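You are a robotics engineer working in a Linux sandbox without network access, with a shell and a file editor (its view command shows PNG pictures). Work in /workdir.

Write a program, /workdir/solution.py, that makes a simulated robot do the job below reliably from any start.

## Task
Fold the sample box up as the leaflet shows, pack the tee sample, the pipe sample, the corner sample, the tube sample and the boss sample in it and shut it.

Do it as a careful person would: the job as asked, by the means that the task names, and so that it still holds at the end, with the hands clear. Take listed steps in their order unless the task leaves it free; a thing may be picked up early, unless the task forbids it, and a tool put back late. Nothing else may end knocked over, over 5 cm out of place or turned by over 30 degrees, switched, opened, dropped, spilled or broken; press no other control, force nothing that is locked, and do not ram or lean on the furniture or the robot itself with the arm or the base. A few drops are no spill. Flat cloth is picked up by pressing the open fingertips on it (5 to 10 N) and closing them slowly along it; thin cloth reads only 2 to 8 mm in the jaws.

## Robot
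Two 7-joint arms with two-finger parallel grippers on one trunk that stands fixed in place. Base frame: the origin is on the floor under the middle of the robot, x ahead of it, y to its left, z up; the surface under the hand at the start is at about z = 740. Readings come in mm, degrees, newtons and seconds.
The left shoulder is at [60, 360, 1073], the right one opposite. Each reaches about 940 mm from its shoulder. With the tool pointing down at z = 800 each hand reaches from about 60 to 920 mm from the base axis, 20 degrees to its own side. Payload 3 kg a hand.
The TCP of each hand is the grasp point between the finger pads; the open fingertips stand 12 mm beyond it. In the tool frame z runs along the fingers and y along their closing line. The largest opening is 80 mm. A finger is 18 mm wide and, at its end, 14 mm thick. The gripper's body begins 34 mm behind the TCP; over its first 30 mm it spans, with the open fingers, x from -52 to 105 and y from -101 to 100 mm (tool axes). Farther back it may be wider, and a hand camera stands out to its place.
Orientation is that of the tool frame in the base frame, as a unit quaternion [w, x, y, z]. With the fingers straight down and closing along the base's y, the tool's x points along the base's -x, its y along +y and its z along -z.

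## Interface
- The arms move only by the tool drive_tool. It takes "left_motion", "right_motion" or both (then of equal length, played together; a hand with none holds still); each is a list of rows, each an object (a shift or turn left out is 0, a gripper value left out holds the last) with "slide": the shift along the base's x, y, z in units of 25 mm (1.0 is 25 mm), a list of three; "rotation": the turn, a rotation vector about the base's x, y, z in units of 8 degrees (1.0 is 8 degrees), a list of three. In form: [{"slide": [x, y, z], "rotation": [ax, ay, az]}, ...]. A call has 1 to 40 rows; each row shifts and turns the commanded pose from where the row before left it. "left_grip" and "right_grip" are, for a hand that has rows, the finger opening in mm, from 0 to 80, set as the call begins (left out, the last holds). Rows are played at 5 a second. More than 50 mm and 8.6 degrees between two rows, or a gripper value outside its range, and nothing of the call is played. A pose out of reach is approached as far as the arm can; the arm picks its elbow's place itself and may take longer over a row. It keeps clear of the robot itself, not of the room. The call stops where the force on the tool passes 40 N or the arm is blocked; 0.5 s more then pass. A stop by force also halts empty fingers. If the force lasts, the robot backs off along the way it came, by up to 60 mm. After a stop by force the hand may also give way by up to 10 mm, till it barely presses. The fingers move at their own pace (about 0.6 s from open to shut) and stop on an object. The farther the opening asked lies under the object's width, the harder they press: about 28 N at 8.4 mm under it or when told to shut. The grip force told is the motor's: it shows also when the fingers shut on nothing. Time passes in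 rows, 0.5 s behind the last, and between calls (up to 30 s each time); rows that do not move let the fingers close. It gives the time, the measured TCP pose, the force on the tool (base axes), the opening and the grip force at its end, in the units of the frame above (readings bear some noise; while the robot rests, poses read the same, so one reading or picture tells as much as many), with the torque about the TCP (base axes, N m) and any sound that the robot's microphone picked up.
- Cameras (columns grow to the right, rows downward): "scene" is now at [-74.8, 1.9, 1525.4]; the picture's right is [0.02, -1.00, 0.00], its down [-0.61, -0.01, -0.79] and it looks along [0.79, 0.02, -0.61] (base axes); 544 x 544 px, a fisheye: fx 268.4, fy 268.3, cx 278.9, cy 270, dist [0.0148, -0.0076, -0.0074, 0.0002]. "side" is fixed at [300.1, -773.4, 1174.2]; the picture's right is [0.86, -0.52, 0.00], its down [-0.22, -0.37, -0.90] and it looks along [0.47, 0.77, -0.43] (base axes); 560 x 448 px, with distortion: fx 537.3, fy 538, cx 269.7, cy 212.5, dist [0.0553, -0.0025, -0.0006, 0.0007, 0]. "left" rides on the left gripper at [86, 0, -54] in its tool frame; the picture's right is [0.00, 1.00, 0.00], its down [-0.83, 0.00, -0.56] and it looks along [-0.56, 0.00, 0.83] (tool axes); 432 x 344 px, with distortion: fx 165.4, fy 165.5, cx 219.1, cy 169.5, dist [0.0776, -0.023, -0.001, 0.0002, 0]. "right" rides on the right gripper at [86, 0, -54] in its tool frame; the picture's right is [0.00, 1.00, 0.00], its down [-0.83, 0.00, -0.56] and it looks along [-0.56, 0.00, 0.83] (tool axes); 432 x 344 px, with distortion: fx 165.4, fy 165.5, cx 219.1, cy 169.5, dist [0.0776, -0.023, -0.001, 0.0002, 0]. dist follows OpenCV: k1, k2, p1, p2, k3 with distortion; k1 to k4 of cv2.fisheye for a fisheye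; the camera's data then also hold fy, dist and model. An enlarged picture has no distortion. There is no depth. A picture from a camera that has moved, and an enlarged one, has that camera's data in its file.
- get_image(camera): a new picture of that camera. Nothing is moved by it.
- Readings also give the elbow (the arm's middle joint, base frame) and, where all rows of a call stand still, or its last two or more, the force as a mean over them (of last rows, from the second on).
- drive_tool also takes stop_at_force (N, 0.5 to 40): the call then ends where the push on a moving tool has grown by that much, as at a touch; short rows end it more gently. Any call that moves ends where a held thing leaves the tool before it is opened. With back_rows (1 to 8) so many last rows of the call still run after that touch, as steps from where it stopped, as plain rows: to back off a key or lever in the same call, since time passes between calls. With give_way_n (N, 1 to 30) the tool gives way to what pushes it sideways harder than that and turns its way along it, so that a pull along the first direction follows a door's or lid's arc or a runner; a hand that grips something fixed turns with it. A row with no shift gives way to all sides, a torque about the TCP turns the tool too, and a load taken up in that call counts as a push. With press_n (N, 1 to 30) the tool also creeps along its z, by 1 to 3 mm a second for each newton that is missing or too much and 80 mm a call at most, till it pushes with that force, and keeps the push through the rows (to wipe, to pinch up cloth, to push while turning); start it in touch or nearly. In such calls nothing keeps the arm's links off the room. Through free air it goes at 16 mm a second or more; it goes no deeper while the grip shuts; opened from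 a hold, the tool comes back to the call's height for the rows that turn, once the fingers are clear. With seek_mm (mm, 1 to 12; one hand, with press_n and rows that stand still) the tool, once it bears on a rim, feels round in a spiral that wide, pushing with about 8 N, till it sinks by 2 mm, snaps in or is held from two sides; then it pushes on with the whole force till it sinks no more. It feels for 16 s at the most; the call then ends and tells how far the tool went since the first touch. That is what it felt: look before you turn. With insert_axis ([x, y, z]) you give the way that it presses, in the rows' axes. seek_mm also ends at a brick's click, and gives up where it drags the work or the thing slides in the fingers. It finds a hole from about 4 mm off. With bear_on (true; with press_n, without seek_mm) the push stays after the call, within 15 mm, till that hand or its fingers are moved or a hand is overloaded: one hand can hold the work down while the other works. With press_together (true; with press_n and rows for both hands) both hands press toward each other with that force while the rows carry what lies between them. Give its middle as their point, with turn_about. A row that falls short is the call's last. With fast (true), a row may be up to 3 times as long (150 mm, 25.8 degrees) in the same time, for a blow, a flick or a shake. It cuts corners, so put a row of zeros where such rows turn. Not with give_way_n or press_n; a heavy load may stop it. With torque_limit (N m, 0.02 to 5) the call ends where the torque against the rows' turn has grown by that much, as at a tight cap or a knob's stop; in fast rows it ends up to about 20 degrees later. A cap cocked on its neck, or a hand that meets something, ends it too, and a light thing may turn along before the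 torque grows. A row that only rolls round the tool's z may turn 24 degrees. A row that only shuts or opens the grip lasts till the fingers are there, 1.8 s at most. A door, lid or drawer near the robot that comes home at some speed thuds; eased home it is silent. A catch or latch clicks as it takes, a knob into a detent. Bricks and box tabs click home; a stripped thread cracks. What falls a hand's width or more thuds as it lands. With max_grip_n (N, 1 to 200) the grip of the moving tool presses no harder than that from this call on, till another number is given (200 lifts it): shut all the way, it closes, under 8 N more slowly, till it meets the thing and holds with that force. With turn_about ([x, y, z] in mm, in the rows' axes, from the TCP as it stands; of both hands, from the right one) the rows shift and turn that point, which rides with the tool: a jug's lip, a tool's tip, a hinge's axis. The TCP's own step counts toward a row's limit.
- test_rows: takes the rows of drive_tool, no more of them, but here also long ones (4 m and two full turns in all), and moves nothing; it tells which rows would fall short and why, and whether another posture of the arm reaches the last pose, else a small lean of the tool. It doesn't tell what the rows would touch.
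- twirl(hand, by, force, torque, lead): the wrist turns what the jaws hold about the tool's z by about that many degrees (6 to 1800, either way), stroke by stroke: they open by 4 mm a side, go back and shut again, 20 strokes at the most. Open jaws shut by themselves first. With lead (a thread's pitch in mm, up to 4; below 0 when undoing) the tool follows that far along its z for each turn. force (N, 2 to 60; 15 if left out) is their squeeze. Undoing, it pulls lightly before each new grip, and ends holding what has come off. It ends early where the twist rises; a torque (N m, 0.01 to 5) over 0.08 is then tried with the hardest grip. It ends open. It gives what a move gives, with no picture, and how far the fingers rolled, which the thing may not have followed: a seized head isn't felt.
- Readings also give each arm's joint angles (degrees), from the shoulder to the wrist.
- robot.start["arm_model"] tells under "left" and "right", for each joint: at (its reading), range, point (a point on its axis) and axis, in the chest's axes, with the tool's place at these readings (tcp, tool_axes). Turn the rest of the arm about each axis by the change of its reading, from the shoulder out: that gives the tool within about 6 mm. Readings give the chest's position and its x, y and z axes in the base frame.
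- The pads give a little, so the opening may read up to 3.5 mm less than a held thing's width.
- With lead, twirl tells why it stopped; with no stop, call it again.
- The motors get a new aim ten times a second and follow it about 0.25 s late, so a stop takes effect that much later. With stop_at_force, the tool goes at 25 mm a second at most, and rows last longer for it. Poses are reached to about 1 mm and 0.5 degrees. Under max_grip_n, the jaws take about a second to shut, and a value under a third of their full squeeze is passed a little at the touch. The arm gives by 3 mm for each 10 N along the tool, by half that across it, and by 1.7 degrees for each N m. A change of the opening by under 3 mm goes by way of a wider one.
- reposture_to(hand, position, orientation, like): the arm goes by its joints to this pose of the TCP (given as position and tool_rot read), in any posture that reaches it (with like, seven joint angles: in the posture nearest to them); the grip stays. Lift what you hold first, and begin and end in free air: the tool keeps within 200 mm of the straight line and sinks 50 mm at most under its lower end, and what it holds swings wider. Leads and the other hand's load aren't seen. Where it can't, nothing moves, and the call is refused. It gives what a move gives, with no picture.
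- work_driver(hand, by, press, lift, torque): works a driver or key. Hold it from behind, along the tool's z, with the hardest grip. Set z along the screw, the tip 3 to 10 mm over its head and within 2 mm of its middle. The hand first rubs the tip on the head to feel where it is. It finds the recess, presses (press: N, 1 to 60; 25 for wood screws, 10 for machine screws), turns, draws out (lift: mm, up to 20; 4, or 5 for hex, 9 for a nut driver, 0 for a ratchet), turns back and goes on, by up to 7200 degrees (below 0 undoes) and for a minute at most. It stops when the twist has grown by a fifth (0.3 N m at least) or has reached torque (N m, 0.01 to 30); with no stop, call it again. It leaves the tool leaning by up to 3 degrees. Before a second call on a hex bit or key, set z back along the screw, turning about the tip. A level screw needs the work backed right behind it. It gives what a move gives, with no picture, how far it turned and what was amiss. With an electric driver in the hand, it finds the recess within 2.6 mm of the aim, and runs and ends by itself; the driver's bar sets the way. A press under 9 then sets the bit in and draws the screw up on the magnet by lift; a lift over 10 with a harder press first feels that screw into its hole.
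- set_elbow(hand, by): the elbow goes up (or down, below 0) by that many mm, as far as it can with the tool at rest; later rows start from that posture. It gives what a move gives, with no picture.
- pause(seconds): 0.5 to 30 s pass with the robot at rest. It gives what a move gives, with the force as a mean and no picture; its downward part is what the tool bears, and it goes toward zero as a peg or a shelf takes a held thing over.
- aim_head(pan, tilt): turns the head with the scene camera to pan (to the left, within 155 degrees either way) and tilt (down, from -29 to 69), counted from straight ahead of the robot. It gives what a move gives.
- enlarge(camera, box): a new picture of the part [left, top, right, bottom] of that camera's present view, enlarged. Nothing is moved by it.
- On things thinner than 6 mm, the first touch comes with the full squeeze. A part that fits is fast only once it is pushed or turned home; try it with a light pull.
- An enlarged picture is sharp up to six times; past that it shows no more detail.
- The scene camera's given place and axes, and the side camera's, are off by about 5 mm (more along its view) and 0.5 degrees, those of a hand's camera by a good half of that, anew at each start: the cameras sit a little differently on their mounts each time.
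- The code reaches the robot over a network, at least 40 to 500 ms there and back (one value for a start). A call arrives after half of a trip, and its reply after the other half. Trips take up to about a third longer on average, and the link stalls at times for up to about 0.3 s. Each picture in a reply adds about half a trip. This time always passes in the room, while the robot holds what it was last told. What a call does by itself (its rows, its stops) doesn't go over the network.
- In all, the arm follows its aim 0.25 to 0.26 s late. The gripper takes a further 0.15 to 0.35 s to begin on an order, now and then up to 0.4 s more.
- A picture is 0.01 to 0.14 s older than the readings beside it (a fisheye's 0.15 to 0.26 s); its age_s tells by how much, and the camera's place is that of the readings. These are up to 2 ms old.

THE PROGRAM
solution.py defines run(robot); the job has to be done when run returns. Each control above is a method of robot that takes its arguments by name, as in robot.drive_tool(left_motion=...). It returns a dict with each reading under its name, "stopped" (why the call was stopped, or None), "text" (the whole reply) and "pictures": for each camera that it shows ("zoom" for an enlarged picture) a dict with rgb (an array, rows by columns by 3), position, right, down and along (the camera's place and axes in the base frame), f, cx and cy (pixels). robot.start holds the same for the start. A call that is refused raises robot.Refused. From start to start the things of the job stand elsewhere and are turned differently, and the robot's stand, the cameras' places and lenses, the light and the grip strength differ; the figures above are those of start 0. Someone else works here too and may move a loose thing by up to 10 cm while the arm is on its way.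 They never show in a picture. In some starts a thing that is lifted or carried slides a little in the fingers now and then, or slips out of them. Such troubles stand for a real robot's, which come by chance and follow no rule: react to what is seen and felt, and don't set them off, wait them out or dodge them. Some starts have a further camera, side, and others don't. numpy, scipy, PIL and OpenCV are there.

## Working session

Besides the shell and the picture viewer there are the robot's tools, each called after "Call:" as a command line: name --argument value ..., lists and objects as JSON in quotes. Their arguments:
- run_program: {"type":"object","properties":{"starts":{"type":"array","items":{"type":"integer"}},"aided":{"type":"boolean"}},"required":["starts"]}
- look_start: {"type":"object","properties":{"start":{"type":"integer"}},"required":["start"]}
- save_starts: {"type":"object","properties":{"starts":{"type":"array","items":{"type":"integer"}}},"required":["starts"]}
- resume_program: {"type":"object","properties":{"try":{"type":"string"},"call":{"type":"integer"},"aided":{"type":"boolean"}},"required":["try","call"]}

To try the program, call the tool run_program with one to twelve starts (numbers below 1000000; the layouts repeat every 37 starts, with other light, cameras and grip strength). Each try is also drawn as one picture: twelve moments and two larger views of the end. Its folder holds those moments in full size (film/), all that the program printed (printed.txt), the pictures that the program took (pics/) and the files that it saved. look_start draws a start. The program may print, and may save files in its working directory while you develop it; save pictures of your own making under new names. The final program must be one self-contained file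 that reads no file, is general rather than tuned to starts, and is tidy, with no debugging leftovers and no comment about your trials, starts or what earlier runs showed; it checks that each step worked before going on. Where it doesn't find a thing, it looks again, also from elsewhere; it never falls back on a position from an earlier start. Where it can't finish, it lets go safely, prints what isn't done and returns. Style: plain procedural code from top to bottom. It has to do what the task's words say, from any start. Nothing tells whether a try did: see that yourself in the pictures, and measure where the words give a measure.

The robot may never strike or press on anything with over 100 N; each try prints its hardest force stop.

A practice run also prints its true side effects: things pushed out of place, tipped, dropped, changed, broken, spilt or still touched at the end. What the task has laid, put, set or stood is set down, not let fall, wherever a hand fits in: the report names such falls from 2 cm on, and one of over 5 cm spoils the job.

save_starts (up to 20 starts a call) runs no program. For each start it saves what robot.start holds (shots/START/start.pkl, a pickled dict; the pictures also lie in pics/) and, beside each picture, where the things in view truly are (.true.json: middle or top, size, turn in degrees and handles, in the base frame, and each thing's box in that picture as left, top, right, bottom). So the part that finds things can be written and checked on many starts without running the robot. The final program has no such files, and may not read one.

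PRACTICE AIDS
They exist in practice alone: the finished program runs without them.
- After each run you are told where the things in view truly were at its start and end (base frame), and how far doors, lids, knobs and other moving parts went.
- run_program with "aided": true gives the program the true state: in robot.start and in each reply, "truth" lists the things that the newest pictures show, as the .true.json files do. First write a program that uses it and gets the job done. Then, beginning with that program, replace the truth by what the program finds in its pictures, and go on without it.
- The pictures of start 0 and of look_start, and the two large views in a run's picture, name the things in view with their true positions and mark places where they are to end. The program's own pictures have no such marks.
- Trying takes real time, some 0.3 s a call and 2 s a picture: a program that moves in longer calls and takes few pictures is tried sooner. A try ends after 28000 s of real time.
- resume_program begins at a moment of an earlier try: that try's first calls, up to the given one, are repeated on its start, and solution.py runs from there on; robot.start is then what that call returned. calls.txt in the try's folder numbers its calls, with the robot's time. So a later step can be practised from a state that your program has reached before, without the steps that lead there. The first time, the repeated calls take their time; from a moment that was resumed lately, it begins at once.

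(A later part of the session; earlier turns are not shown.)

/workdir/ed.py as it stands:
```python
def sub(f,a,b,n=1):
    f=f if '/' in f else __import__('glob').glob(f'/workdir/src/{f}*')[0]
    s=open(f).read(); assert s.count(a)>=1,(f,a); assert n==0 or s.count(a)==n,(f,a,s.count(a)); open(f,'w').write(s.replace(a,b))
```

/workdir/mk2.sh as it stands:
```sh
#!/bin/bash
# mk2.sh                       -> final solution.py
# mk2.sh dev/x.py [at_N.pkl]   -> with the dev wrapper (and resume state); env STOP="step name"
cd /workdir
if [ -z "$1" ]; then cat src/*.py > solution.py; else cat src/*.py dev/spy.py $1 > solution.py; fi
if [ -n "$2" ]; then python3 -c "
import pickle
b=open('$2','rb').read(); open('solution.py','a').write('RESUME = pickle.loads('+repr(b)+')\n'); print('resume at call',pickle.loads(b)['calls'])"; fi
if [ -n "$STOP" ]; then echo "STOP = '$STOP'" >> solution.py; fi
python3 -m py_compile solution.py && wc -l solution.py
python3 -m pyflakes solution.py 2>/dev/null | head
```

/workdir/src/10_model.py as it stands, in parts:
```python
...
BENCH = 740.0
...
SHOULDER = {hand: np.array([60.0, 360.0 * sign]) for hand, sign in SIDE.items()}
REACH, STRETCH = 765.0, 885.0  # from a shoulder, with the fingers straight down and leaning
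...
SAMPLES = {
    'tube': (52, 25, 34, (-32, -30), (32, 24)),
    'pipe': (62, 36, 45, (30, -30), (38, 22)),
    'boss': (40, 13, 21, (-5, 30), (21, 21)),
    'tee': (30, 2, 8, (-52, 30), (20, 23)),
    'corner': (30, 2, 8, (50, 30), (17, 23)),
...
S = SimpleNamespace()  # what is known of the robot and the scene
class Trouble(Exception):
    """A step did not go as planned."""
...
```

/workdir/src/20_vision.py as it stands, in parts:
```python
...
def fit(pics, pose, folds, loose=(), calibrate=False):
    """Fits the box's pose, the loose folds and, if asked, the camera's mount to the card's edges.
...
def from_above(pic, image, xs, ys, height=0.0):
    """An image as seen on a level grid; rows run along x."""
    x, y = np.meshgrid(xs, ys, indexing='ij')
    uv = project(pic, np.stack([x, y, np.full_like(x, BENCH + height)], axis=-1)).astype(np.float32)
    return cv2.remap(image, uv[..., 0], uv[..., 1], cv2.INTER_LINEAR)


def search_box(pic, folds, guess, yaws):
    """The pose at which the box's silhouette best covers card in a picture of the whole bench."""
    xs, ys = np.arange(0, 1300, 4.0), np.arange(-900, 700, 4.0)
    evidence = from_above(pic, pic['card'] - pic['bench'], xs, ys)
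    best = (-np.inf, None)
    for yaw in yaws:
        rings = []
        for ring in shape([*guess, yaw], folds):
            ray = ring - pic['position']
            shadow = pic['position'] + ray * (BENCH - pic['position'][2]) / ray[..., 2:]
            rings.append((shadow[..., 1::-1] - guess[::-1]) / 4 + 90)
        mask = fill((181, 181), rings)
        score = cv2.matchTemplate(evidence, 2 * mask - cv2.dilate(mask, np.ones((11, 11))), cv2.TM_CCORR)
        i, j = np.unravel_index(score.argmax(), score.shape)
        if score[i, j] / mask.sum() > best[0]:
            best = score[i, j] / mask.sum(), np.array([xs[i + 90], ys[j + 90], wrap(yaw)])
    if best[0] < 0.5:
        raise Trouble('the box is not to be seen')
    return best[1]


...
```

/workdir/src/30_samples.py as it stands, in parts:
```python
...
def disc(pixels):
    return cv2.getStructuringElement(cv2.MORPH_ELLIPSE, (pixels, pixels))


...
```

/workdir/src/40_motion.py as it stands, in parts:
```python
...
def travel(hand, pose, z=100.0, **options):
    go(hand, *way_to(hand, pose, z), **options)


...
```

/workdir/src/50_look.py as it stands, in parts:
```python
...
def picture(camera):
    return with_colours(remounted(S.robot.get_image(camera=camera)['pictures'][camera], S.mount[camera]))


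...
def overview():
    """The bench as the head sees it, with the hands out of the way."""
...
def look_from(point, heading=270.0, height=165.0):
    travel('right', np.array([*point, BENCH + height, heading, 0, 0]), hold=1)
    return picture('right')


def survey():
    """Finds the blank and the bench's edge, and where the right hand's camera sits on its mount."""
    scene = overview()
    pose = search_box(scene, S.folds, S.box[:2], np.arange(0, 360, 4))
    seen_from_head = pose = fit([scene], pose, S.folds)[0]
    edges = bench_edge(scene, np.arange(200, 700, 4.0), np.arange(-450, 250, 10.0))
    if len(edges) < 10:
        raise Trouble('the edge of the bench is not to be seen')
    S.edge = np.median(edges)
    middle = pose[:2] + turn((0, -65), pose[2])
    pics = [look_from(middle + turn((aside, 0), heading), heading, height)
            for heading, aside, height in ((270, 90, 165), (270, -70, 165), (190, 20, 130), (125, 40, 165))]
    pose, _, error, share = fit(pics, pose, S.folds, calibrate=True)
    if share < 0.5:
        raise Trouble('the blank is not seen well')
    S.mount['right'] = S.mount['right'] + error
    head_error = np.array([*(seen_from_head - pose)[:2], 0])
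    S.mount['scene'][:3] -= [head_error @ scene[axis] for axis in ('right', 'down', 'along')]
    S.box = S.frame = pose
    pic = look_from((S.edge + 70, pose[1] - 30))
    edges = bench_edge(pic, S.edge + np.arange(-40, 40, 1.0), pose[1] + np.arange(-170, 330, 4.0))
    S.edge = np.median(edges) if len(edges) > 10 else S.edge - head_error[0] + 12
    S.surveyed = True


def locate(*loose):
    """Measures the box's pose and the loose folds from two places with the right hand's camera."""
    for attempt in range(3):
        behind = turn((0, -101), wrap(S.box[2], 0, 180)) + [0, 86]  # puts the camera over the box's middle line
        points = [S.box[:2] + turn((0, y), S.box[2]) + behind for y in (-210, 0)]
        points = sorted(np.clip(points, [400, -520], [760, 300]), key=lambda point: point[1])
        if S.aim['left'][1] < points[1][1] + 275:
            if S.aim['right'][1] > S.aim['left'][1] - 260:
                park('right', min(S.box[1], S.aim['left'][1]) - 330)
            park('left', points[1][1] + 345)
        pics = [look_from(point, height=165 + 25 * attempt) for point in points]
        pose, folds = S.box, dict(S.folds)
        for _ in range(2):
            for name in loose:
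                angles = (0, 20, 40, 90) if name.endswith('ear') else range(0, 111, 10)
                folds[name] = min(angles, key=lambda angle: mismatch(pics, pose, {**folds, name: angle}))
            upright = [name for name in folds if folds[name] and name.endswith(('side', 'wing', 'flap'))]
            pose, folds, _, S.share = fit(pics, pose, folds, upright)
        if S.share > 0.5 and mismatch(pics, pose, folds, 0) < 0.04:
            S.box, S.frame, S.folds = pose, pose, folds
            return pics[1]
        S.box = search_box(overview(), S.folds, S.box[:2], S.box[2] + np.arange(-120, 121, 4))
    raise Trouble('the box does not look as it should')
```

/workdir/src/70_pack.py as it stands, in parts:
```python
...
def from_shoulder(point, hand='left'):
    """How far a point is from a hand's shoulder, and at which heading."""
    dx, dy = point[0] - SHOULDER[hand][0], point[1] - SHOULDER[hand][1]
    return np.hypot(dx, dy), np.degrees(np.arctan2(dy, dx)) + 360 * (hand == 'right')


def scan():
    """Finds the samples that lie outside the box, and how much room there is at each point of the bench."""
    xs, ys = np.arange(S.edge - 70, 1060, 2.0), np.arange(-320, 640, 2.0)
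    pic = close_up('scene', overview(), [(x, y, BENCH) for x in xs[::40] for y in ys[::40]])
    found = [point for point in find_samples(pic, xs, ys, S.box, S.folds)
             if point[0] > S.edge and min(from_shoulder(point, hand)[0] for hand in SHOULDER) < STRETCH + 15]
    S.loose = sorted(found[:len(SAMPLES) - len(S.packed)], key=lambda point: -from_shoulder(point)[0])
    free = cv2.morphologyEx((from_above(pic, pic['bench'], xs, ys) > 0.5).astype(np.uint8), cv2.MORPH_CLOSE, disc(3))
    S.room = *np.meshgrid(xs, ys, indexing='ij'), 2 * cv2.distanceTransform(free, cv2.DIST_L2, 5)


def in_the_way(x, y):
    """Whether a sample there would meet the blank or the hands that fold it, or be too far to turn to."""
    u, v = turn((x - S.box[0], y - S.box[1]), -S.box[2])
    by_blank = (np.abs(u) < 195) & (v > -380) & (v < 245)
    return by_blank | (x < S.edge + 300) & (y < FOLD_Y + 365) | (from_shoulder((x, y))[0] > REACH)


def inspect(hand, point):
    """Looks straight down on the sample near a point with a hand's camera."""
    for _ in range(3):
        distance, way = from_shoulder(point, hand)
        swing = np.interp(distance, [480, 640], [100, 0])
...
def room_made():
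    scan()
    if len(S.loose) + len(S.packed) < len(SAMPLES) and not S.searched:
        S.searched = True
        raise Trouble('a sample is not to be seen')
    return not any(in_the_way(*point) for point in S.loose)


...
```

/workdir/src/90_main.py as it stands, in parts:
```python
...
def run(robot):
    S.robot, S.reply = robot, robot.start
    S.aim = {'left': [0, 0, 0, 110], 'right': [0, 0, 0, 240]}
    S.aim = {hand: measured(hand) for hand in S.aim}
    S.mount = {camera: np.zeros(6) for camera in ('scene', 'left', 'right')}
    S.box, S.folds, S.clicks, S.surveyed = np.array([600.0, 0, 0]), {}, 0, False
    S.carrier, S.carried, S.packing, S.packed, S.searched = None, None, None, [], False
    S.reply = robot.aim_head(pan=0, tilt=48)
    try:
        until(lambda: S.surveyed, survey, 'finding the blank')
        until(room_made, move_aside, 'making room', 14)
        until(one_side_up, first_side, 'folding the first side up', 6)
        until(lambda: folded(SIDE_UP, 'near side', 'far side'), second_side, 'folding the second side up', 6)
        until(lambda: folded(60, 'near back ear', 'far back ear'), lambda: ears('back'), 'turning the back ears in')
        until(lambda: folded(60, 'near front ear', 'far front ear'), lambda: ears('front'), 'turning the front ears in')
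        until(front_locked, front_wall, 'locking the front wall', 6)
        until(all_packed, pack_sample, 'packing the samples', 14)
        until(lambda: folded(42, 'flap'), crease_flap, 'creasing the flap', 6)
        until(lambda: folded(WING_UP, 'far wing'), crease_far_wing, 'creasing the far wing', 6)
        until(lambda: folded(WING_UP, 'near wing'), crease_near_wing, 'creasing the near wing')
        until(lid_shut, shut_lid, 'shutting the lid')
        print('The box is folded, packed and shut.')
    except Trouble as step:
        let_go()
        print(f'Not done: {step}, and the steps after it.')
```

Call:
run_program --starts '[25,23,24,6,5,31]' --aided true

```text
start 25: the program ran to its end; ended at 1497 s after 586 calls; force stops 0; side effects: none; picture: runs/068_start25/film.png
truly, at the start (base frame, mm): sample box middle [675.0, -276.0, 741.0], turned -152.0 degrees; tee sample middle [648.0, 286.0, 755.0], turned 78.0 degrees; sample box inside top [675.0, -278.0, 743.0], turned -152.0 degrees; pipe sample middle [800.0, 213.0, 755.0], turned 17.0 degrees; corner sample middle [872.0, 30.0, 755.0], turned 156.0 degrees; tube sample middle [599.0, -2.0, 755.0], turned 128.0 degrees; boss sample middle [726.0, 242.0, 754.0], turned 88.0 degrees; sample box right front ear middle [521.0, -235.0, 741.0], turned to -0.0 degrees (shut 90.0, open 0.0); sample box front wall middle [625.0, -181.0, 741.0], turned to -0.0 degrees (shut 90.0, open 0.0); sample box wall top middle [611.0, -156.0, 741.0], turned to -0.0 degrees (shut 90.0, open 0.0); sample box inner wall middle [598.0, -130.0, 741.0], turned to -0.0 degrees (shut 90.0, open 0.0); sample box right side middle [571.0, -331.0, 741.0], turned to 0.0 degrees (shut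 90.0, open 0.0); sample box left front ear middle [728.0, -127.0, 741.0], turned to -0.0 degrees (shut 90.0, open 0.0); sample box left side middle [778.0, -222.0, 741.0], turned to 0.0 degrees (shut 90.0, open 0.0); sample box right back ear middle [621.0, -425.0, 741.0], turned to 0.0 degrees (shut 90.0, open 0.0); sample box back wall middle [724.0, -371.0, 741.0], turned to -0.0 degrees (shut 90.0, open 0.0)
truly, at the end (base frame, mm): sample box middle [603.0, 20.0, 741.0], turned -179.0 degrees; tee sample middle [551.0, 45.0, 758.0], turned 92.0 degrees; sample box inside top [603.0, 18.0, 743.0], turned -179.0 degrees; pipe sample middle [633.0, -8.0, 758.0], turned 8.0 degrees; corner sample middle [667.0, 47.0, 758.0], turned 91.0 degrees; tube sample middle [572.0, -12.0, 758.0], turned 91.0 degrees; boss sample middle [598.0, 51.0, 757.0], turned 90.0 degrees
truly, parts that move: sample box right front ear turns from 90 (shut) to 0 (open) degrees: -0 at the start, -18.1 to 155.3 on the way, 89.6 at the end; sample box front wall turns from 90 (shut) to 0 (open) degrees: -0 at the start, -0.2 to 90.8 on the way, 89.5 at the end; sample box wall top turns from 90 (shut) to 0 (open) degrees: -0 at the start, -0.2 to 97.6 on the way, 81.5 at the end; sample box inner wall turns from 90 (shut) to 0 (open) degrees: -0 at the start, -0 to 109 on the way, 97.6 at the end; sample box right side turns from 90 (shut) to 0 (open) degrees: 0 at the start, 0 to 142.8 on the way, 89.2 at the end; sample box left front ear turns from 90 (shut) to 0 (open) degrees: -0 at the start, -15.8 to 154.9 on the way, 89.6 at the end; sample box left side turns from 90 (shut) to 0 (open) degrees: 0 at the start, 0 to 141.9 on the way, 90.3 at the end; sample box right back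 ear turns from 90 (shut) to 0 (open) degrees: 0 at the start, -18.1 to 154.7 on the way, 89.5 at the end

start 23: the program ran to its end; ended at 1211 s after 507 calls; force stops 0; side effects: none; picture: runs/068_start23/film.png
truly, at the start (base frame, mm): sample box middle [644.0, -185.0, 741.0], turned -166.0 degrees; tee sample middle [628.0, 46.0, 755.0], turned -54.0 degrees; sample box inside top [644.0, -187.0, 743.0], turned -166.0 degrees; pipe sample middle [621.0, 174.0, 755.0], turned 135.0 degrees; corner sample middle [715.0, 83.0, 755.0], turned -90.0 degrees; tube sample middle [483.0, 176.0, 755.0], turned -57.0 degrees; boss sample middle [518.0, 51.0, 754.0], turned 2.0 degrees; sample box back wall middle [669.0, -289.0, 741.0], turned to -0.0 degrees (shut 90.0, open 0.0); sample box right back ear middle [556.0, -316.0, 741.0], turned to 0.0 degrees (shut 90.0, open 0.0); sample box right side middle [530.0, -213.0, 741.0], turned to 0.0 degrees (shut 90.0, open 0.0); sample box left back ear middle [783.0, -261.0, 741.0], turned to 0.0 degrees (shut 90.0, open 0.0); sample box left side middle [758.0, -157.0, 741.0], turned to 0.0 degrees (shut 90.0, open 0.0); sample box lid middle [694.0, -388.0, 741.0], turned to 0.0 degrees (shut 90.0, open 0.0); sample box front wall middle [618.0, -81.0, 741.0], turned to -0.0 degrees (shut 90.0, open 0.0); sample box right lid wing middle [591.0, -417.0, 741.0], turned to 0.0 degrees (shut 90.0, open 0.0); leaflet middle [928.0, -224.0, 873.0], turned -74.0 degrees
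truly, at the end (base frame, mm): sample box middle [504.0, 20.0, 741.0], turned -179.0 degrees; tee sample middle [451.0, 46.0, 758.0], turned -89.0 degrees; sample box inside top [504.0, 18.0, 743.0], turned -179.0 degrees; pipe sample middle [535.0, -11.0, 758.0], turned 91.0 degrees; corner sample middle [540.0, 47.0, 758.0], turned -89.0 degrees; tube sample middle [471.0, -14.0, 758.0], turned -89.0 degrees; boss sample middle [498.0, 48.0, 757.0], turned 0.0 degrees
truly, parts that move: sample box back wall turns from 90 (shut) to 0 (open) degrees: -0 at the start, -1.9 to 90.5 on the way, 87.5 at the end; sample box right back ear turns from 90 (shut) to 0 (open) degrees: 0 at the start, -9.4 to 155.5 on the way, 89.4 at the end; sample box right side turns from 90 (shut) to 0 (open) degrees: 0 at the start, 0 to 139.1 on the way, 89.2 at the end; sample box left back ear turns from 90 (shut) to 0 (open) degrees: 0 at the start, -20.1 to 154.5 on the way, 89.5 at the end; sample box left side turns from 90 (shut) to 0 (open) degrees: 0 at the start, 0 to 143.5 on the way, 90.1 at the end; sample box lid turns from 90 (shut) to 0 (open) degrees: 0 at the start, -0.9 to 92.3 on the way, 92.3 at the end; sample box front wall turns from 90 (shut) to 0 (open) degrees: -0 at the start, -2.5 to 90.9 on the way, 89.5 at the end; sample box right lid wing turns from 90 (shut) to 0 (open) degrees: 0 at the start, 0 to 161 on the way, 93 at the end

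start 24: the program ran to its end; ended at 1269 s after 490 calls; force stops 0; side effects: none; picture: runs/068_start24/film.png
truly, at the start (base frame, mm): sample box middle [630.0, -190.0, 741.0], turned -147.0 degrees; tee sample middle [619.0, 171.0, 755.0], turned -29.0 degrees; sample box inside top [631.0, -191.0, 743.0], turned -147.0 degrees; pipe sample middle [501.0, 83.0, 755.0], turned -132.0 degrees; corner sample middle [841.0, 168.0, 755.0], turned -85.0 degrees; tube sample middle [710.0, 77.0, 755.0], turned 8.0 degrees; boss sample middle [658.0, 259.0, 754.0], turned -31.0 degrees; sample box right side middle [531.0, -253.0, 741.0], turned to 0.0 degrees (shut 90.0, open 0.0); sample box right back ear middle [589.0, -343.0, 741.0], turned to 0.0 degrees (shut 90.0, open 0.0); sample box right front ear middle [473.0, -162.0, 741.0], turned to -0.0 degrees (shut 90.0, open 0.0); sample box back wall middle [688.0, -280.0, 741.0], turned to -0.0 degrees (shut 90.0, open 0.0); sample box front wall middle [572.0, -99.0, 741.0], turned to -0.0 degrees (shut 90.0, open 0.0); sample box wall top middle [556.0, -75.0, 741.0], turned to -0.0 degrees (shut 90.0, open 0.0); sample box inner wall middle [541.0, -51.0, 741.0], turned to -0.0 degrees (shut 90.0, open 0.0); sample box left side middle [729.0, -127.0, 741.0], turned to 0.0 degrees (shut 90.0, open 0.0); sample box right lid wing middle [655.0, -426.0, 741.0], turned to 0.0 degrees (shut 90.0, open 0.0)
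truly, at the end (base frame, mm): sample box middle [555.0, 18.0, 741.0], turned -179.0 degrees; tee sample middle [502.0, 48.0, 758.0], turned -89.0 degrees; sample box inside top [555.0, 16.0, 743.0], turned -179.0 degrees; pipe sample middle [588.0, -10.0, 758.0], turned -158.0 degrees; corner sample middle [591.0, 50.0, 758.0], turned -89.0 degrees; tube sample middle [524.0, -10.0, 758.0], turned 91.0 degrees; boss sample middle [551.0, 50.0, 757.0], turned 2.0 degrees
truly, parts that move: sample box right side turns from 90 (shut) to 0 (open) degrees: 0 at the start, 0 to 139.8 on the way, 89.2 at the end; sample box right back ear turns from 90 (shut) to 0 (open) degrees: 0 at the start, -10.8 to 154.8 on the way, 89.6 at the end; sample box right front ear turns from 90 (shut) to 0 (open) degrees: -0 at the start, -10.8 to 155 on the way, 89.6 at the end; sample box back wall turns from 90 (shut) to 0 (open) degrees: -0 at the start, -0.4 to 90.5 on the way, 87.5 at the end; sample box front wall turns from 90 (shut) to 0 (open) degrees: -0 at the start, -0.7 to 90.8 on the way, 89.5 at the end; sample box wall top turns from 90 (shut) to 0 (open) degrees: -0 at the start, -0.1 to 97.4 on the way, 81.1 at the end; sample box inner wall turns from 90 (shut) to 0 (open) degrees: -0 at the start, -0 to 108.4 on the way, 98 at the end; sample box left side turns from 90 (shut) to 0 (open) degrees: 0 at the start, 0 to 143 on the way, 90.3 at the end

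start 6: the program ran to its end; ended at 1264 s after 494 calls; force stops 0; side effects: none; picture: runs/068_start6/film.png
truly, at the start (base frame, mm): sample box middle [601.0, -142.0, 741.0], turned -25.0 degrees; tee sample middle [468.0, 93.0, 755.0], turned 7.0 degrees; sample box inside top [602.0, -141.0, 743.0], turned -25.0 degrees; pipe sample middle [606.0, 371.0, 755.0], turned -121.0 degrees; corner sample middle [540.0, 196.0, 755.0], turned 118.0 degrees; tube sample middle [458.0, 171.0, 755.0], turned -4.0 degrees; boss sample middle [605.0, 212.0, 754.0], turned -172.0 degrees; sample box left side middle [495.0, -93.0, 741.0], turned to 0.0 degrees (shut 90.0, open 0.0); sample box left back ear middle [541.0, 4.0, 741.0], turned to 0.0 degrees (shut 90.0, open 0.0); sample box left front ear middle [450.0, -190.0, 741.0], turned to -0.0 degrees (shut 90.0, open 0.0); sample box back wall middle [647.0, -45.0, 741.0], turned to 0.0 degrees (shut 90.0, open 0.0); sample box front wall middle [556.0, -240.0, 741.0], turned to 0.0 degrees (shut 90.0, open 0.0); sample box wall top middle [544.0, -266.0, 741.0], turned to -0.0 degrees (shut 90.0, open 0.0); sample box inner wall middle [531.0, -291.0, 741.0], turned to -0.0 degrees (shut 90.0, open 0.0); sample box left lid wing middle [595.0, 95.0, 741.0], turned to 0.0 degrees (shut 90.0, open 0.0); sample box right side middle [708.0, -192.0, 741.0], turned to 0.0 degrees (shut 90.0, open 0.0)
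truly, at the end (base frame, mm): sample box middle [503.0, 16.0, 741.0], turned -180.0 degrees; tee sample middle [452.0, 43.0, 758.0], turned 90.0 degrees; sample box inside top [503.0, 14.0, 743.0], turned -180.0 degrees; pipe sample middle [532.0, -20.0, 758.0], turned -145.0 degrees; corner sample middle [568.0, 43.0, 758.0], turned 90.0 degrees; tube sample middle [469.0, -19.0, 758.0], turned 90.0 degrees; boss sample middle [498.0, 44.0, 757.0], turned 180.0 degrees
truly, parts that move: sample box left side turns from 90 (shut) to 0 (open) degrees: 0 at the start, 0 to 143.9 on the way, 90.4 at the end; sample box left back ear turns from 90 (shut) to 0 (open) degrees: 0 at the start, -21.2 to 155.2 on the way, 89.5 at the end; sample box left front ear turns from 90 (shut) to 0 (open) degrees: -0 at the start, -21.3 to 155.3 on the way, 89.6 at the end; sample box back wall turns from 90 (shut) to 0 (open) degrees: 0 at the start, -0.2 to 90.5 on the way, 87.5 at the end; sample box front wall turns from 90 (shut) to 0 (open) degrees: 0 at the start, -2.8 to 90.9 on the way, 89.5 at the end; sample box wall top turns from 90 (shut) to 0 (open) degrees: -0 at the start, -0.2 to 97.2 on the way, 81.6 at the end; sample box inner wall turns from 90 (shut) to 0 (open) degrees: -0 at the start, -0 to 109.7 on the way, 97.5 at the end; sample box left lid wing turns from 90 (shut) to 0 (open) degrees: 0 at the start, 0 to 165.5 on the way, 90.1 at the end

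start 5: the program ran to its end; ended at 1061 s after 460 calls; force stops 0; side effects: none; picture: runs/068_start5/film.png
truly, at the start (base frame, mm): sample box middle [588.0, -163.0, 741.0], turned 149.0 degrees; tee sample middle [467.0, 293.0, 755.0], turned 113.0 degrees; sample box inside top [588.0, -164.0, 743.0], turned 149.0 degrees; pipe sample middle [635.0, 157.0, 755.0], turned -98.0 degrees; corner sample middle [689.0, 85.0, 755.0], turned -143.0 degrees; tube sample middle [441.0, 49.0, 755.0], turned -23.0 degrees; boss sample middle [493.0, 128.0, 754.0], turned -62.0 degrees; sample box back wall middle [533.0, -255.0, 741.0], turned to -0.0 degrees (shut 90.0, open 0.0); sample box left back ear middle [634.0, -314.0, 741.0], turned to 0.0 degrees (shut 90.0, open 0.0); sample box left side middle [689.0, -223.0, 741.0], turned to 0.0 degrees (shut 90.0, open 0.0); sample box right back ear middle [433.0, -194.0, 741.0], turned to 0.0 degrees (shut 90.0, open 0.0); sample box lid middle [481.0, -342.0, 741.0], turned to 0.0 degrees (shut 90.0, open 0.0); sample box right side middle [488.0, -102.0, 741.0], turned to 0.0 degrees (shut 90.0, open 0.0); sample box left lid wing middle [570.0, -400.0, 741.0], turned to 0.0 degrees (shut 90.0, open 0.0); sample box front wall middle [644.0, -71.0, 741.0], turned to -0.0 degrees (shut 90.0, open 0.0); sample box right lid wing middle [388.0, -290.0, 741.0], turned to 0.0 degrees (shut 90.0, open 0.0)
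truly, at the end (base frame, mm): sample box middle [502.0, 19.0, 741.0], turned -179.0 degrees; tee sample middle [452.0, 53.0, 758.0], turned 91.0 degrees; sample box inside top [502.0, 18.0, 743.0], turned -179.0 degrees; pipe sample middle [533.0, -9.0, 758.0], turned -7.0 degrees; corner sample middle [539.0, 53.0, 758.0], turned -89.0 degrees; tube sample middle [472.0, -5.0, 758.0], turned 91.0 degrees; boss sample middle [499.0, 52.0, 757.0], turned 0.0 degrees
truly, parts that move: sample box back wall turns from 90 (shut) to 0 (open) degrees: -0 at the start, -1.8 to 90.5 on the way, 87.5 at the end; sample box left back ear turns from 90 (shut) to 0 (open) degrees: 0 at the start, -16.5 to 154.9 on the way, 89.5 at the end; sample box left side turns from 90 (shut) to 0 (open) degrees: 0 at the start, 0 to 142.2 on the way, 90.2 at the end; sample box right back ear turns from 90 (shut) to 0 (open) degrees: 0 at the start, -23.6 to 154.3 on the way, 89.6 at the end; sample box lid turns from 90 (shut) to 0 (open) degrees: 0 at the start, -0.8 to 92.5 on the way, 92.5 at the end; sample box right side turns from 90 (shut) to 0 (open) degrees: 0 at the start, 0 to 144.7 on the way, 89.3 at the end; sample box left lid wing turns from 90 (shut) to 0 (open) degrees: 0 at the start, 0 to 164.1 on the way, 89.5 at the end; sample box front wall turns from 90 (shut) to 0 (open) degrees: -0 at the start, -1.7 to 90.8 on the way, 89.5 at the end

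start 31: the program ran to its end; ended at 1057 s after 449 calls; force stops 0; side effects: none; picture: runs/068_start31/film.png
truly, at the start (base frame, mm): sample box middle [551.0, -154.0, 741.0], turned -173.0 degrees; tee sample middle [531.0, 254.0, 755.0], turned -161.0 degrees; sample box inside top [551.0, -156.0, 743.0], turned -173.0 degrees; pipe sample middle [486.0, 131.0, 755.0], turned -175.0 degrees; corner sample middle [684.0, 352.0, 755.0], turned -11.0 degrees; tube sample middle [766.0, 140.0, 755.0], turned 100.0 degrees; boss sample middle [660.0, 138.0, 754.0], turned 119.0 degrees; sample box left back ear middle [680.0, -246.0, 741.0], turned to 0.0 degrees (shut 90.0, open 0.0); sample box left side middle [667.0, -140.0, 741.0], turned to 0.0 degrees (shut 90.0, open 0.0); sample box back wall middle [564.0, -261.0, 741.0], turned to -0.0 degrees (shut 90.0, open 0.0); sample box inner wall middle [530.0, 9.0, 741.0], turned to -0.0 degrees (shut 90.0, open 0.0); sample box left lid wing middle [683.0, -352.0, 741.0], turned to 0.0 degrees (shut 90.0, open 0.0); sample box lid middle [576.0, -362.0, 741.0], turned to 0.0 degrees (shut 90.0, open 0.0); sample box left front ear middle [654.0, -33.0, 741.0], turned to -0.0 degrees (shut 90.0, open 0.0); sample box wall top middle [534.0, -19.0, 741.0], turned to -0.0 degrees (shut 90.0, open 0.0); sample box front wall middle [537.0, -48.0, 741.0], turned to -0.0 degrees (shut 90.0, open 0.0)
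truly, at the end (base frame, mm): sample box middle [504.0, 21.0, 741.0], turned -179.0 degrees; tee sample middle [450.0, 49.0, 758.0], turned -89.0 degrees; sample box inside top [504.0, 19.0, 743.0], turned -179.0 degrees; pipe sample middle [535.0, -9.0, 758.0], turned -133.0 degrees; corner sample middle [539.0, 56.0, 758.0], turned -89.0 degrees; tube sample middle [471.0, -4.0, 758.0], turned 90.0 degrees; boss sample middle [498.0, 54.0, 757.0], turned -180.0 degrees
truly, parts that move: sample box left back ear turns from 90 (shut) to 0 (open) degrees: 0 at the start, -24.4 to 154.6 on the way, 89.5 at the end; sample box left side turns from 90 (shut) to 0 (open) degrees: 0 at the start, 0 to 145.1 on the way, 90 at the end; sample box back wall turns from 90 (shut) to 0 (open) degrees: -0 at the start, -1.8 to 90.5 on the way, 87.6 at the end; sample box inner wall turns from 90 (shut) to 0 (open) degrees: -0 at the start, -0 to 109.9 on the way, 98.1 at the end; sample box left lid wing turns from 90 (shut) to 0 (open) degrees: 0 at the start, 0 to 165.4 on the way, 89.7 at the end; sample box lid turns from 90 (shut) to 0 (open) degrees: 0 at the start, -0.8 to 93 on the way, 93 at the end; sample box left front ear turns from 90 (shut) to 0 (open) degrees: -0 at the start, -24.4 to 155.1 on the way, 89.6 at the end; sample box wall top turns from 90 (shut) to 0 (open) degrees: -0 at the start, -0.2 to 96.3 on the way, 81 at the end
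```

```bash
cd /workdir; python3 b2.py 068 | sed 's/<The box is folded, packed and shut.>/OK/'; sed -n '1,/## folding the first/p' runs/068_start25/log.txt | cut -c1-150 | sed -n '5,24p'; cp -r src old/src_068
```

```text
23 ns81 fs83 f54 fw97 nw94 |samples: <packing the samples: the left jaws read 0.0 mm> |lid: shut True b=88 l=90 OK <t=1209>
24 ns81 fs83 f53 fw97 nw91 |lid: shut True b=88 l=91 OK <t=1266>
25 ns83 fs82 f55 fw99 nw92 |blank: <dev: put at [814.  -78.1] 15.638236963492714> <dev: put at [842.1 -67.6] 18.70448105410219> <dev: put at [860.9 -60.6] 27.80988470185647> <dev: put at [873. -56.] 34.731053967117404> |room: <[132] row 1 (left): the held thing left the tool> <RETRY> |samples: <[411] row 8 (left): the held thing left the tool> <RETRY> |lid: shut True b=88 l=90 OK <t=1494>
31 ns82 fs84 f56 fw97 nw93 |lid: shut True b=86 l=90 OK <t=1055>
5 ns84 fs82 f54 fw96 nw94 |lid: shut True b=86 l=90 OK <t=1060>
6 fs84 ns83 f54 fw98 nw92 |room: <[25] row 1 (left): the held thing left the tool> <RETRY> <RETRY> |lid: shut True b=88 l=90 OK <t=1262>
   [17] scan corner[856.  28.]e17 pipe[810. 214.]e10 boss[714. 236.]e14 tube[596.  -4.]e4 tee[638. 280.]e12 5
   [20] inspect tube is tube err [ 1.5 -0.1] -1 tilt 0
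dev: put at [814.  -78.1] 15.638236963492714
   [33] inspect tube is tube err [1. 0.] -0 tilt 0
dev: put at [842.1 -67.6] 18.70448105410219
   [46] inspect tube is tube err [ 1.7 -0.4] 0 tilt 0
dev: put at [860.9 -60.6] 27.80988470185647
   [59] inspect tube is tube err [ 1.2 -0. ] 1 tilt 0
dev: put at [873. -56.] 34.731053967117404
## making room call 69 t=139
   [72] scan tube[870. -58.]e4 corner[856.  26.]e17 pipe[810. 214.]e10 boss[714. 236.]e14 tee[638. 280.]e12 5
   [75] inspect tube is tube err [ 1.6 -0.1] 1 tilt 0
   [86] drive_tool right [-150.   46.  122.  151.  -42.   65.  -87.]
   [87] reposture_to right [ -29.  -25.   -1.  154.   -1.   52. -120.]
   [89] scan corner[854.  28.]e19 pipe[810. 214.]e10 boss[714. 236.]e14 tee[638. 280.]e12 tube[560. 196.]e5 5
   [95] inspect corner is corner err [-2.7 -0.1] -0 tilt 0
   [108] scan pipe[810. 214.]e10 corner[786. 326.]e18 boss[714. 236.]e14 tee[638. 280.]e12 tube[560. 196.]e5 5
   [111] inspect boss is boss err [-2.4  0.3] 1 tilt 0
   [124] scan pipe[810. 214.]e10 corner[786. 326.]e18 tee[638. 280.]e12 tube[560. 196.]e5 boss[542. 274.]e13 5
   [127] inspect tube is tube err [-1.7 -0.1] -0 tilt 0
```

View /workdir/runs/068_start25/film.png

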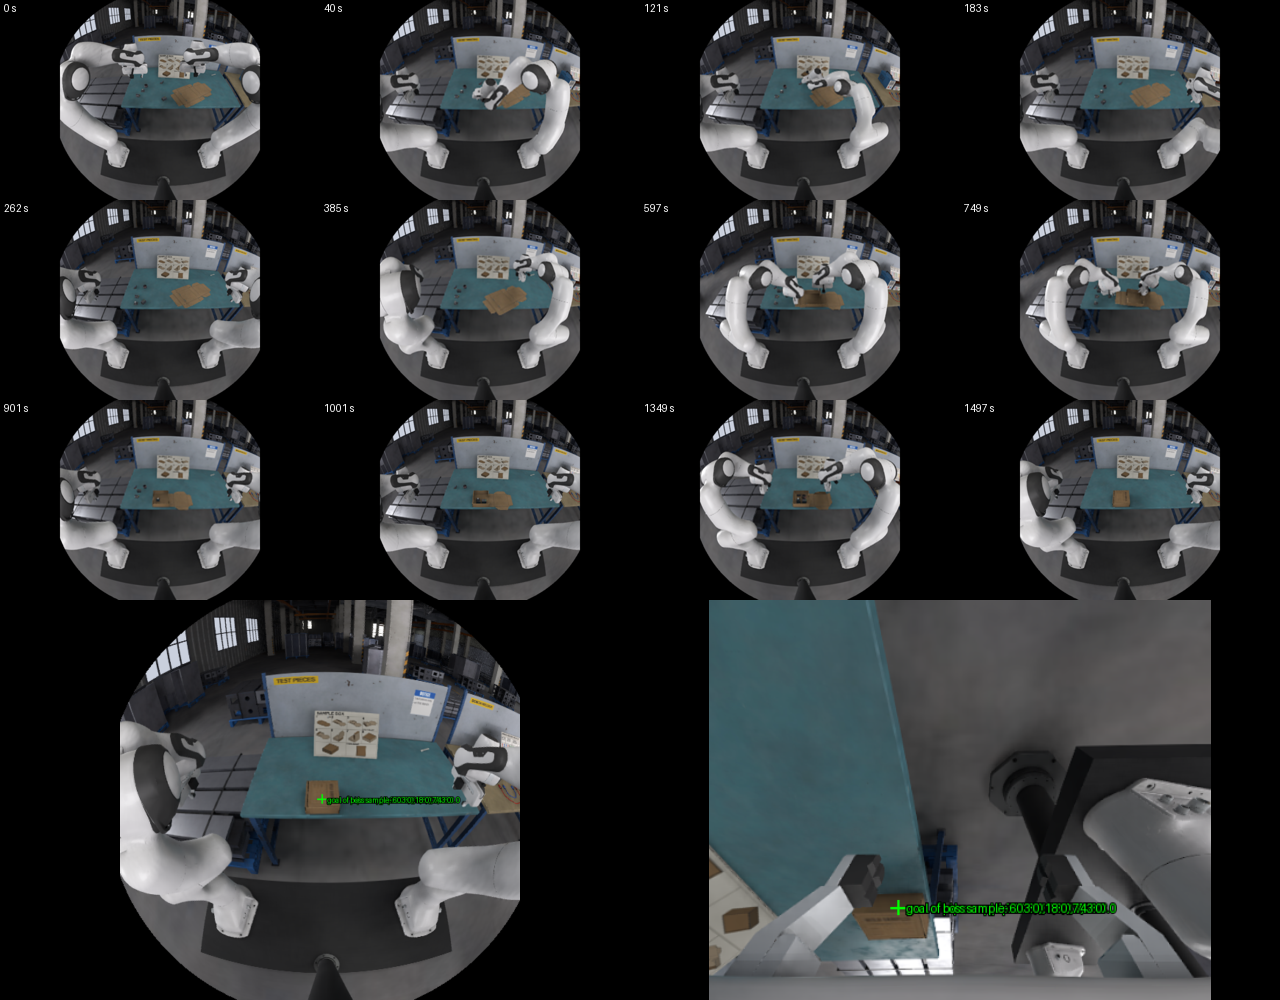

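```bash
cd /workdir; python3 - <<'E'
from ed import sub
sub('20','''    """The pose at which the box's silhouette best covers card in a picture of the whole bench."""''',
'''    """The pose at which the box's silhouette best covers card in a picture of the whole bench, or None."""''')
sub('20',"""    if best[0] < 0.5:
        raise Trouble('the box is not to be seen')
    return best[1]
""","""    return best[1]
""")
sub('20',"    best = (-np.inf, None)\n","    best = (0.5, None)\n")
sub('50','''def survey():
''','''def search(scene, yaws):
    """Searches the bench for the box in the head's picture and, failing that, from the raised right hand."""
    pose = search_box(scene, S.folds, S.box[:2], yaws)
    if pose is None:
        pose = search_box(look_from((520, -150), 180, 300), S.folds, S.box[:2], yaws)
    if pose is None:
        raise Trouble('the box is not to be seen')
    return pose


def survey():
''')
sub('50',"""    pose = search_box(scene, S.folds, S.box[:2], np.arange(0, 360, 4))
    seen_from_head = pose = fit([scene], pose, S.folds)[0]
""","""    seen_from_head = pose = fit([scene], search(scene, np.arange(0, 360, 4)), S.folds)[0]
""")
sub('50',"S.box = search_box(overview(), S.folds, S.box[:2], S.box[2] + np.arange(-120, 121, 4))","S.box = search(overview(), S.box[2] + np.arange(-120, 121, 4))")
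sub('50',"S.share","share",2)
sub('70',"""    found = [point for point in find_samples(pic, xs, ys, S.box, S.folds)
             if point[0] > S.edge and min(from_shoulder(point, hand)[0] for hand in SHOULDER) < STRETCH + 15]
    S.loose = sorted(found[:len(SAMPLES) - len(S.packed)], key=lambda point: -from_shoulder(point)[0])
    free = cv2.morphologyEx((from_above(pic, pic['bench'], xs, ys) > 0.5).astype(np.uint8), cv2.MORPH_CLOSE, disc(3))
    S.room = *np.meshgrid(xs, ys, indexing='ij'), 2 * cv2.distanceTransform(free, cv2.DIST_L2, 5)
""","""    free = cv2.morphologyEx((from_above(pic, pic['bench'], xs, ys) > 0.5).astype(np.uint8), cv2.MORPH_CLOSE, disc(3))
    S.room = *np.meshgrid(xs, ys, indexing='ij'), 2 * cv2.distanceTransform(free, cv2.DIST_L2, 5)
    found, wanted = [], len(SAMPLES) - len(S.packed)
    for y in (None, 330, 130):  # what the head misses is looked for from the left hand
        if y is not None:
            travel('left', np.array([650, y, BENCH + 260, 90, 0, 0]), hold=1)
            pic = picture('left')
        for point in find_samples(pic, xs, ys, S.box, S.folds):
            in_reach = point[0] > S.edge and min(from_shoulder(point, hand)[0] for hand in SHOULDER) < STRETCH + 15
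            if in_reach and all(np.linalg.norm(point - other) > 45 for other in found):
                found.append(point)
        if len(found) >= wanted:
            break
    S.loose = sorted(found[:wanted], key=lambda point: -from_shoulder(point)[0])
""")
sub('70',"""    if len(S.loose) + len(S.packed) < len(SAMPLES) and not S.searched:
        S.searched = True
        raise Trouble('a sample is not to be seen')
""","")
sub('90',"S.carrier, S.carried, S.packing, S.packed, S.searched = None, None, None, [], False","S.carrier, S.carried, S.packing, S.packed = None, None, None, []")
E
cat dev/d1.py > dev/d10.py; cat >> dev/d10.py <<'E'
TRACE = set()
_fs, _sb = find_samples, search_box
def is_head(pic): return pic['position'][2] > 1400
def find_samples(pic, *a): return [] if is_head(pic) else _fs(pic, *a)
def search_box(pic, *a): return None if is_head(pic) else _sb(pic, *a)
E
STOP='folding the first side up' ./mk2.sh dev/d10.py; python3 mock.py 30 | cut -c1-170
```

```text
1318 solution.py
mock time 8
## finding the blank call 1 t=0
   [15] box [ 707. -117.   -8.] err  0.00 
   edge 501.5 {'scene': array([-0.9, -2.6,  1. ,  0. ,  0. ,  0. ]), 'left': array([0., 0., 0., 0., 0., 0.]), 'right': array([-0.1,  0.1,  1.4,  0.1,  0.1, -0.1])}
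## making room call 15 t=7
   [20] scan  5
   [23] inspect ('boss', array([895., 109.]), 109.90375137329102, 40.5854377746582)
   [35] reposture_to left [ 0  0 40 90  0 50  0]
   [36] reposture_to right [ 0  0 40 90  0 50  0]
   [40] scan  5
   [43] inspect ('tee', array([773.1, 227. ]), 19.98310661315918, 38.7878303527832)
   [58] scan  5
   [61] inspect ('tube', array([635. , 238.1]), 19.98310661315918, 36.78009796142578)
   [76] scan  5
   [79] inspect ('corner', array([566.,  82.]), 19.983104705810547, 34.77235794067383)
   [94] scan  5
   [97] inspect ('pipe', array([550., 197.]), 45.0, 45.96194076538086)
   [112] scan  5
## folding the first side up call 112 t=74
   [113] heard: click, click
Not done: dev stop, and the steps after it.
t=77
```

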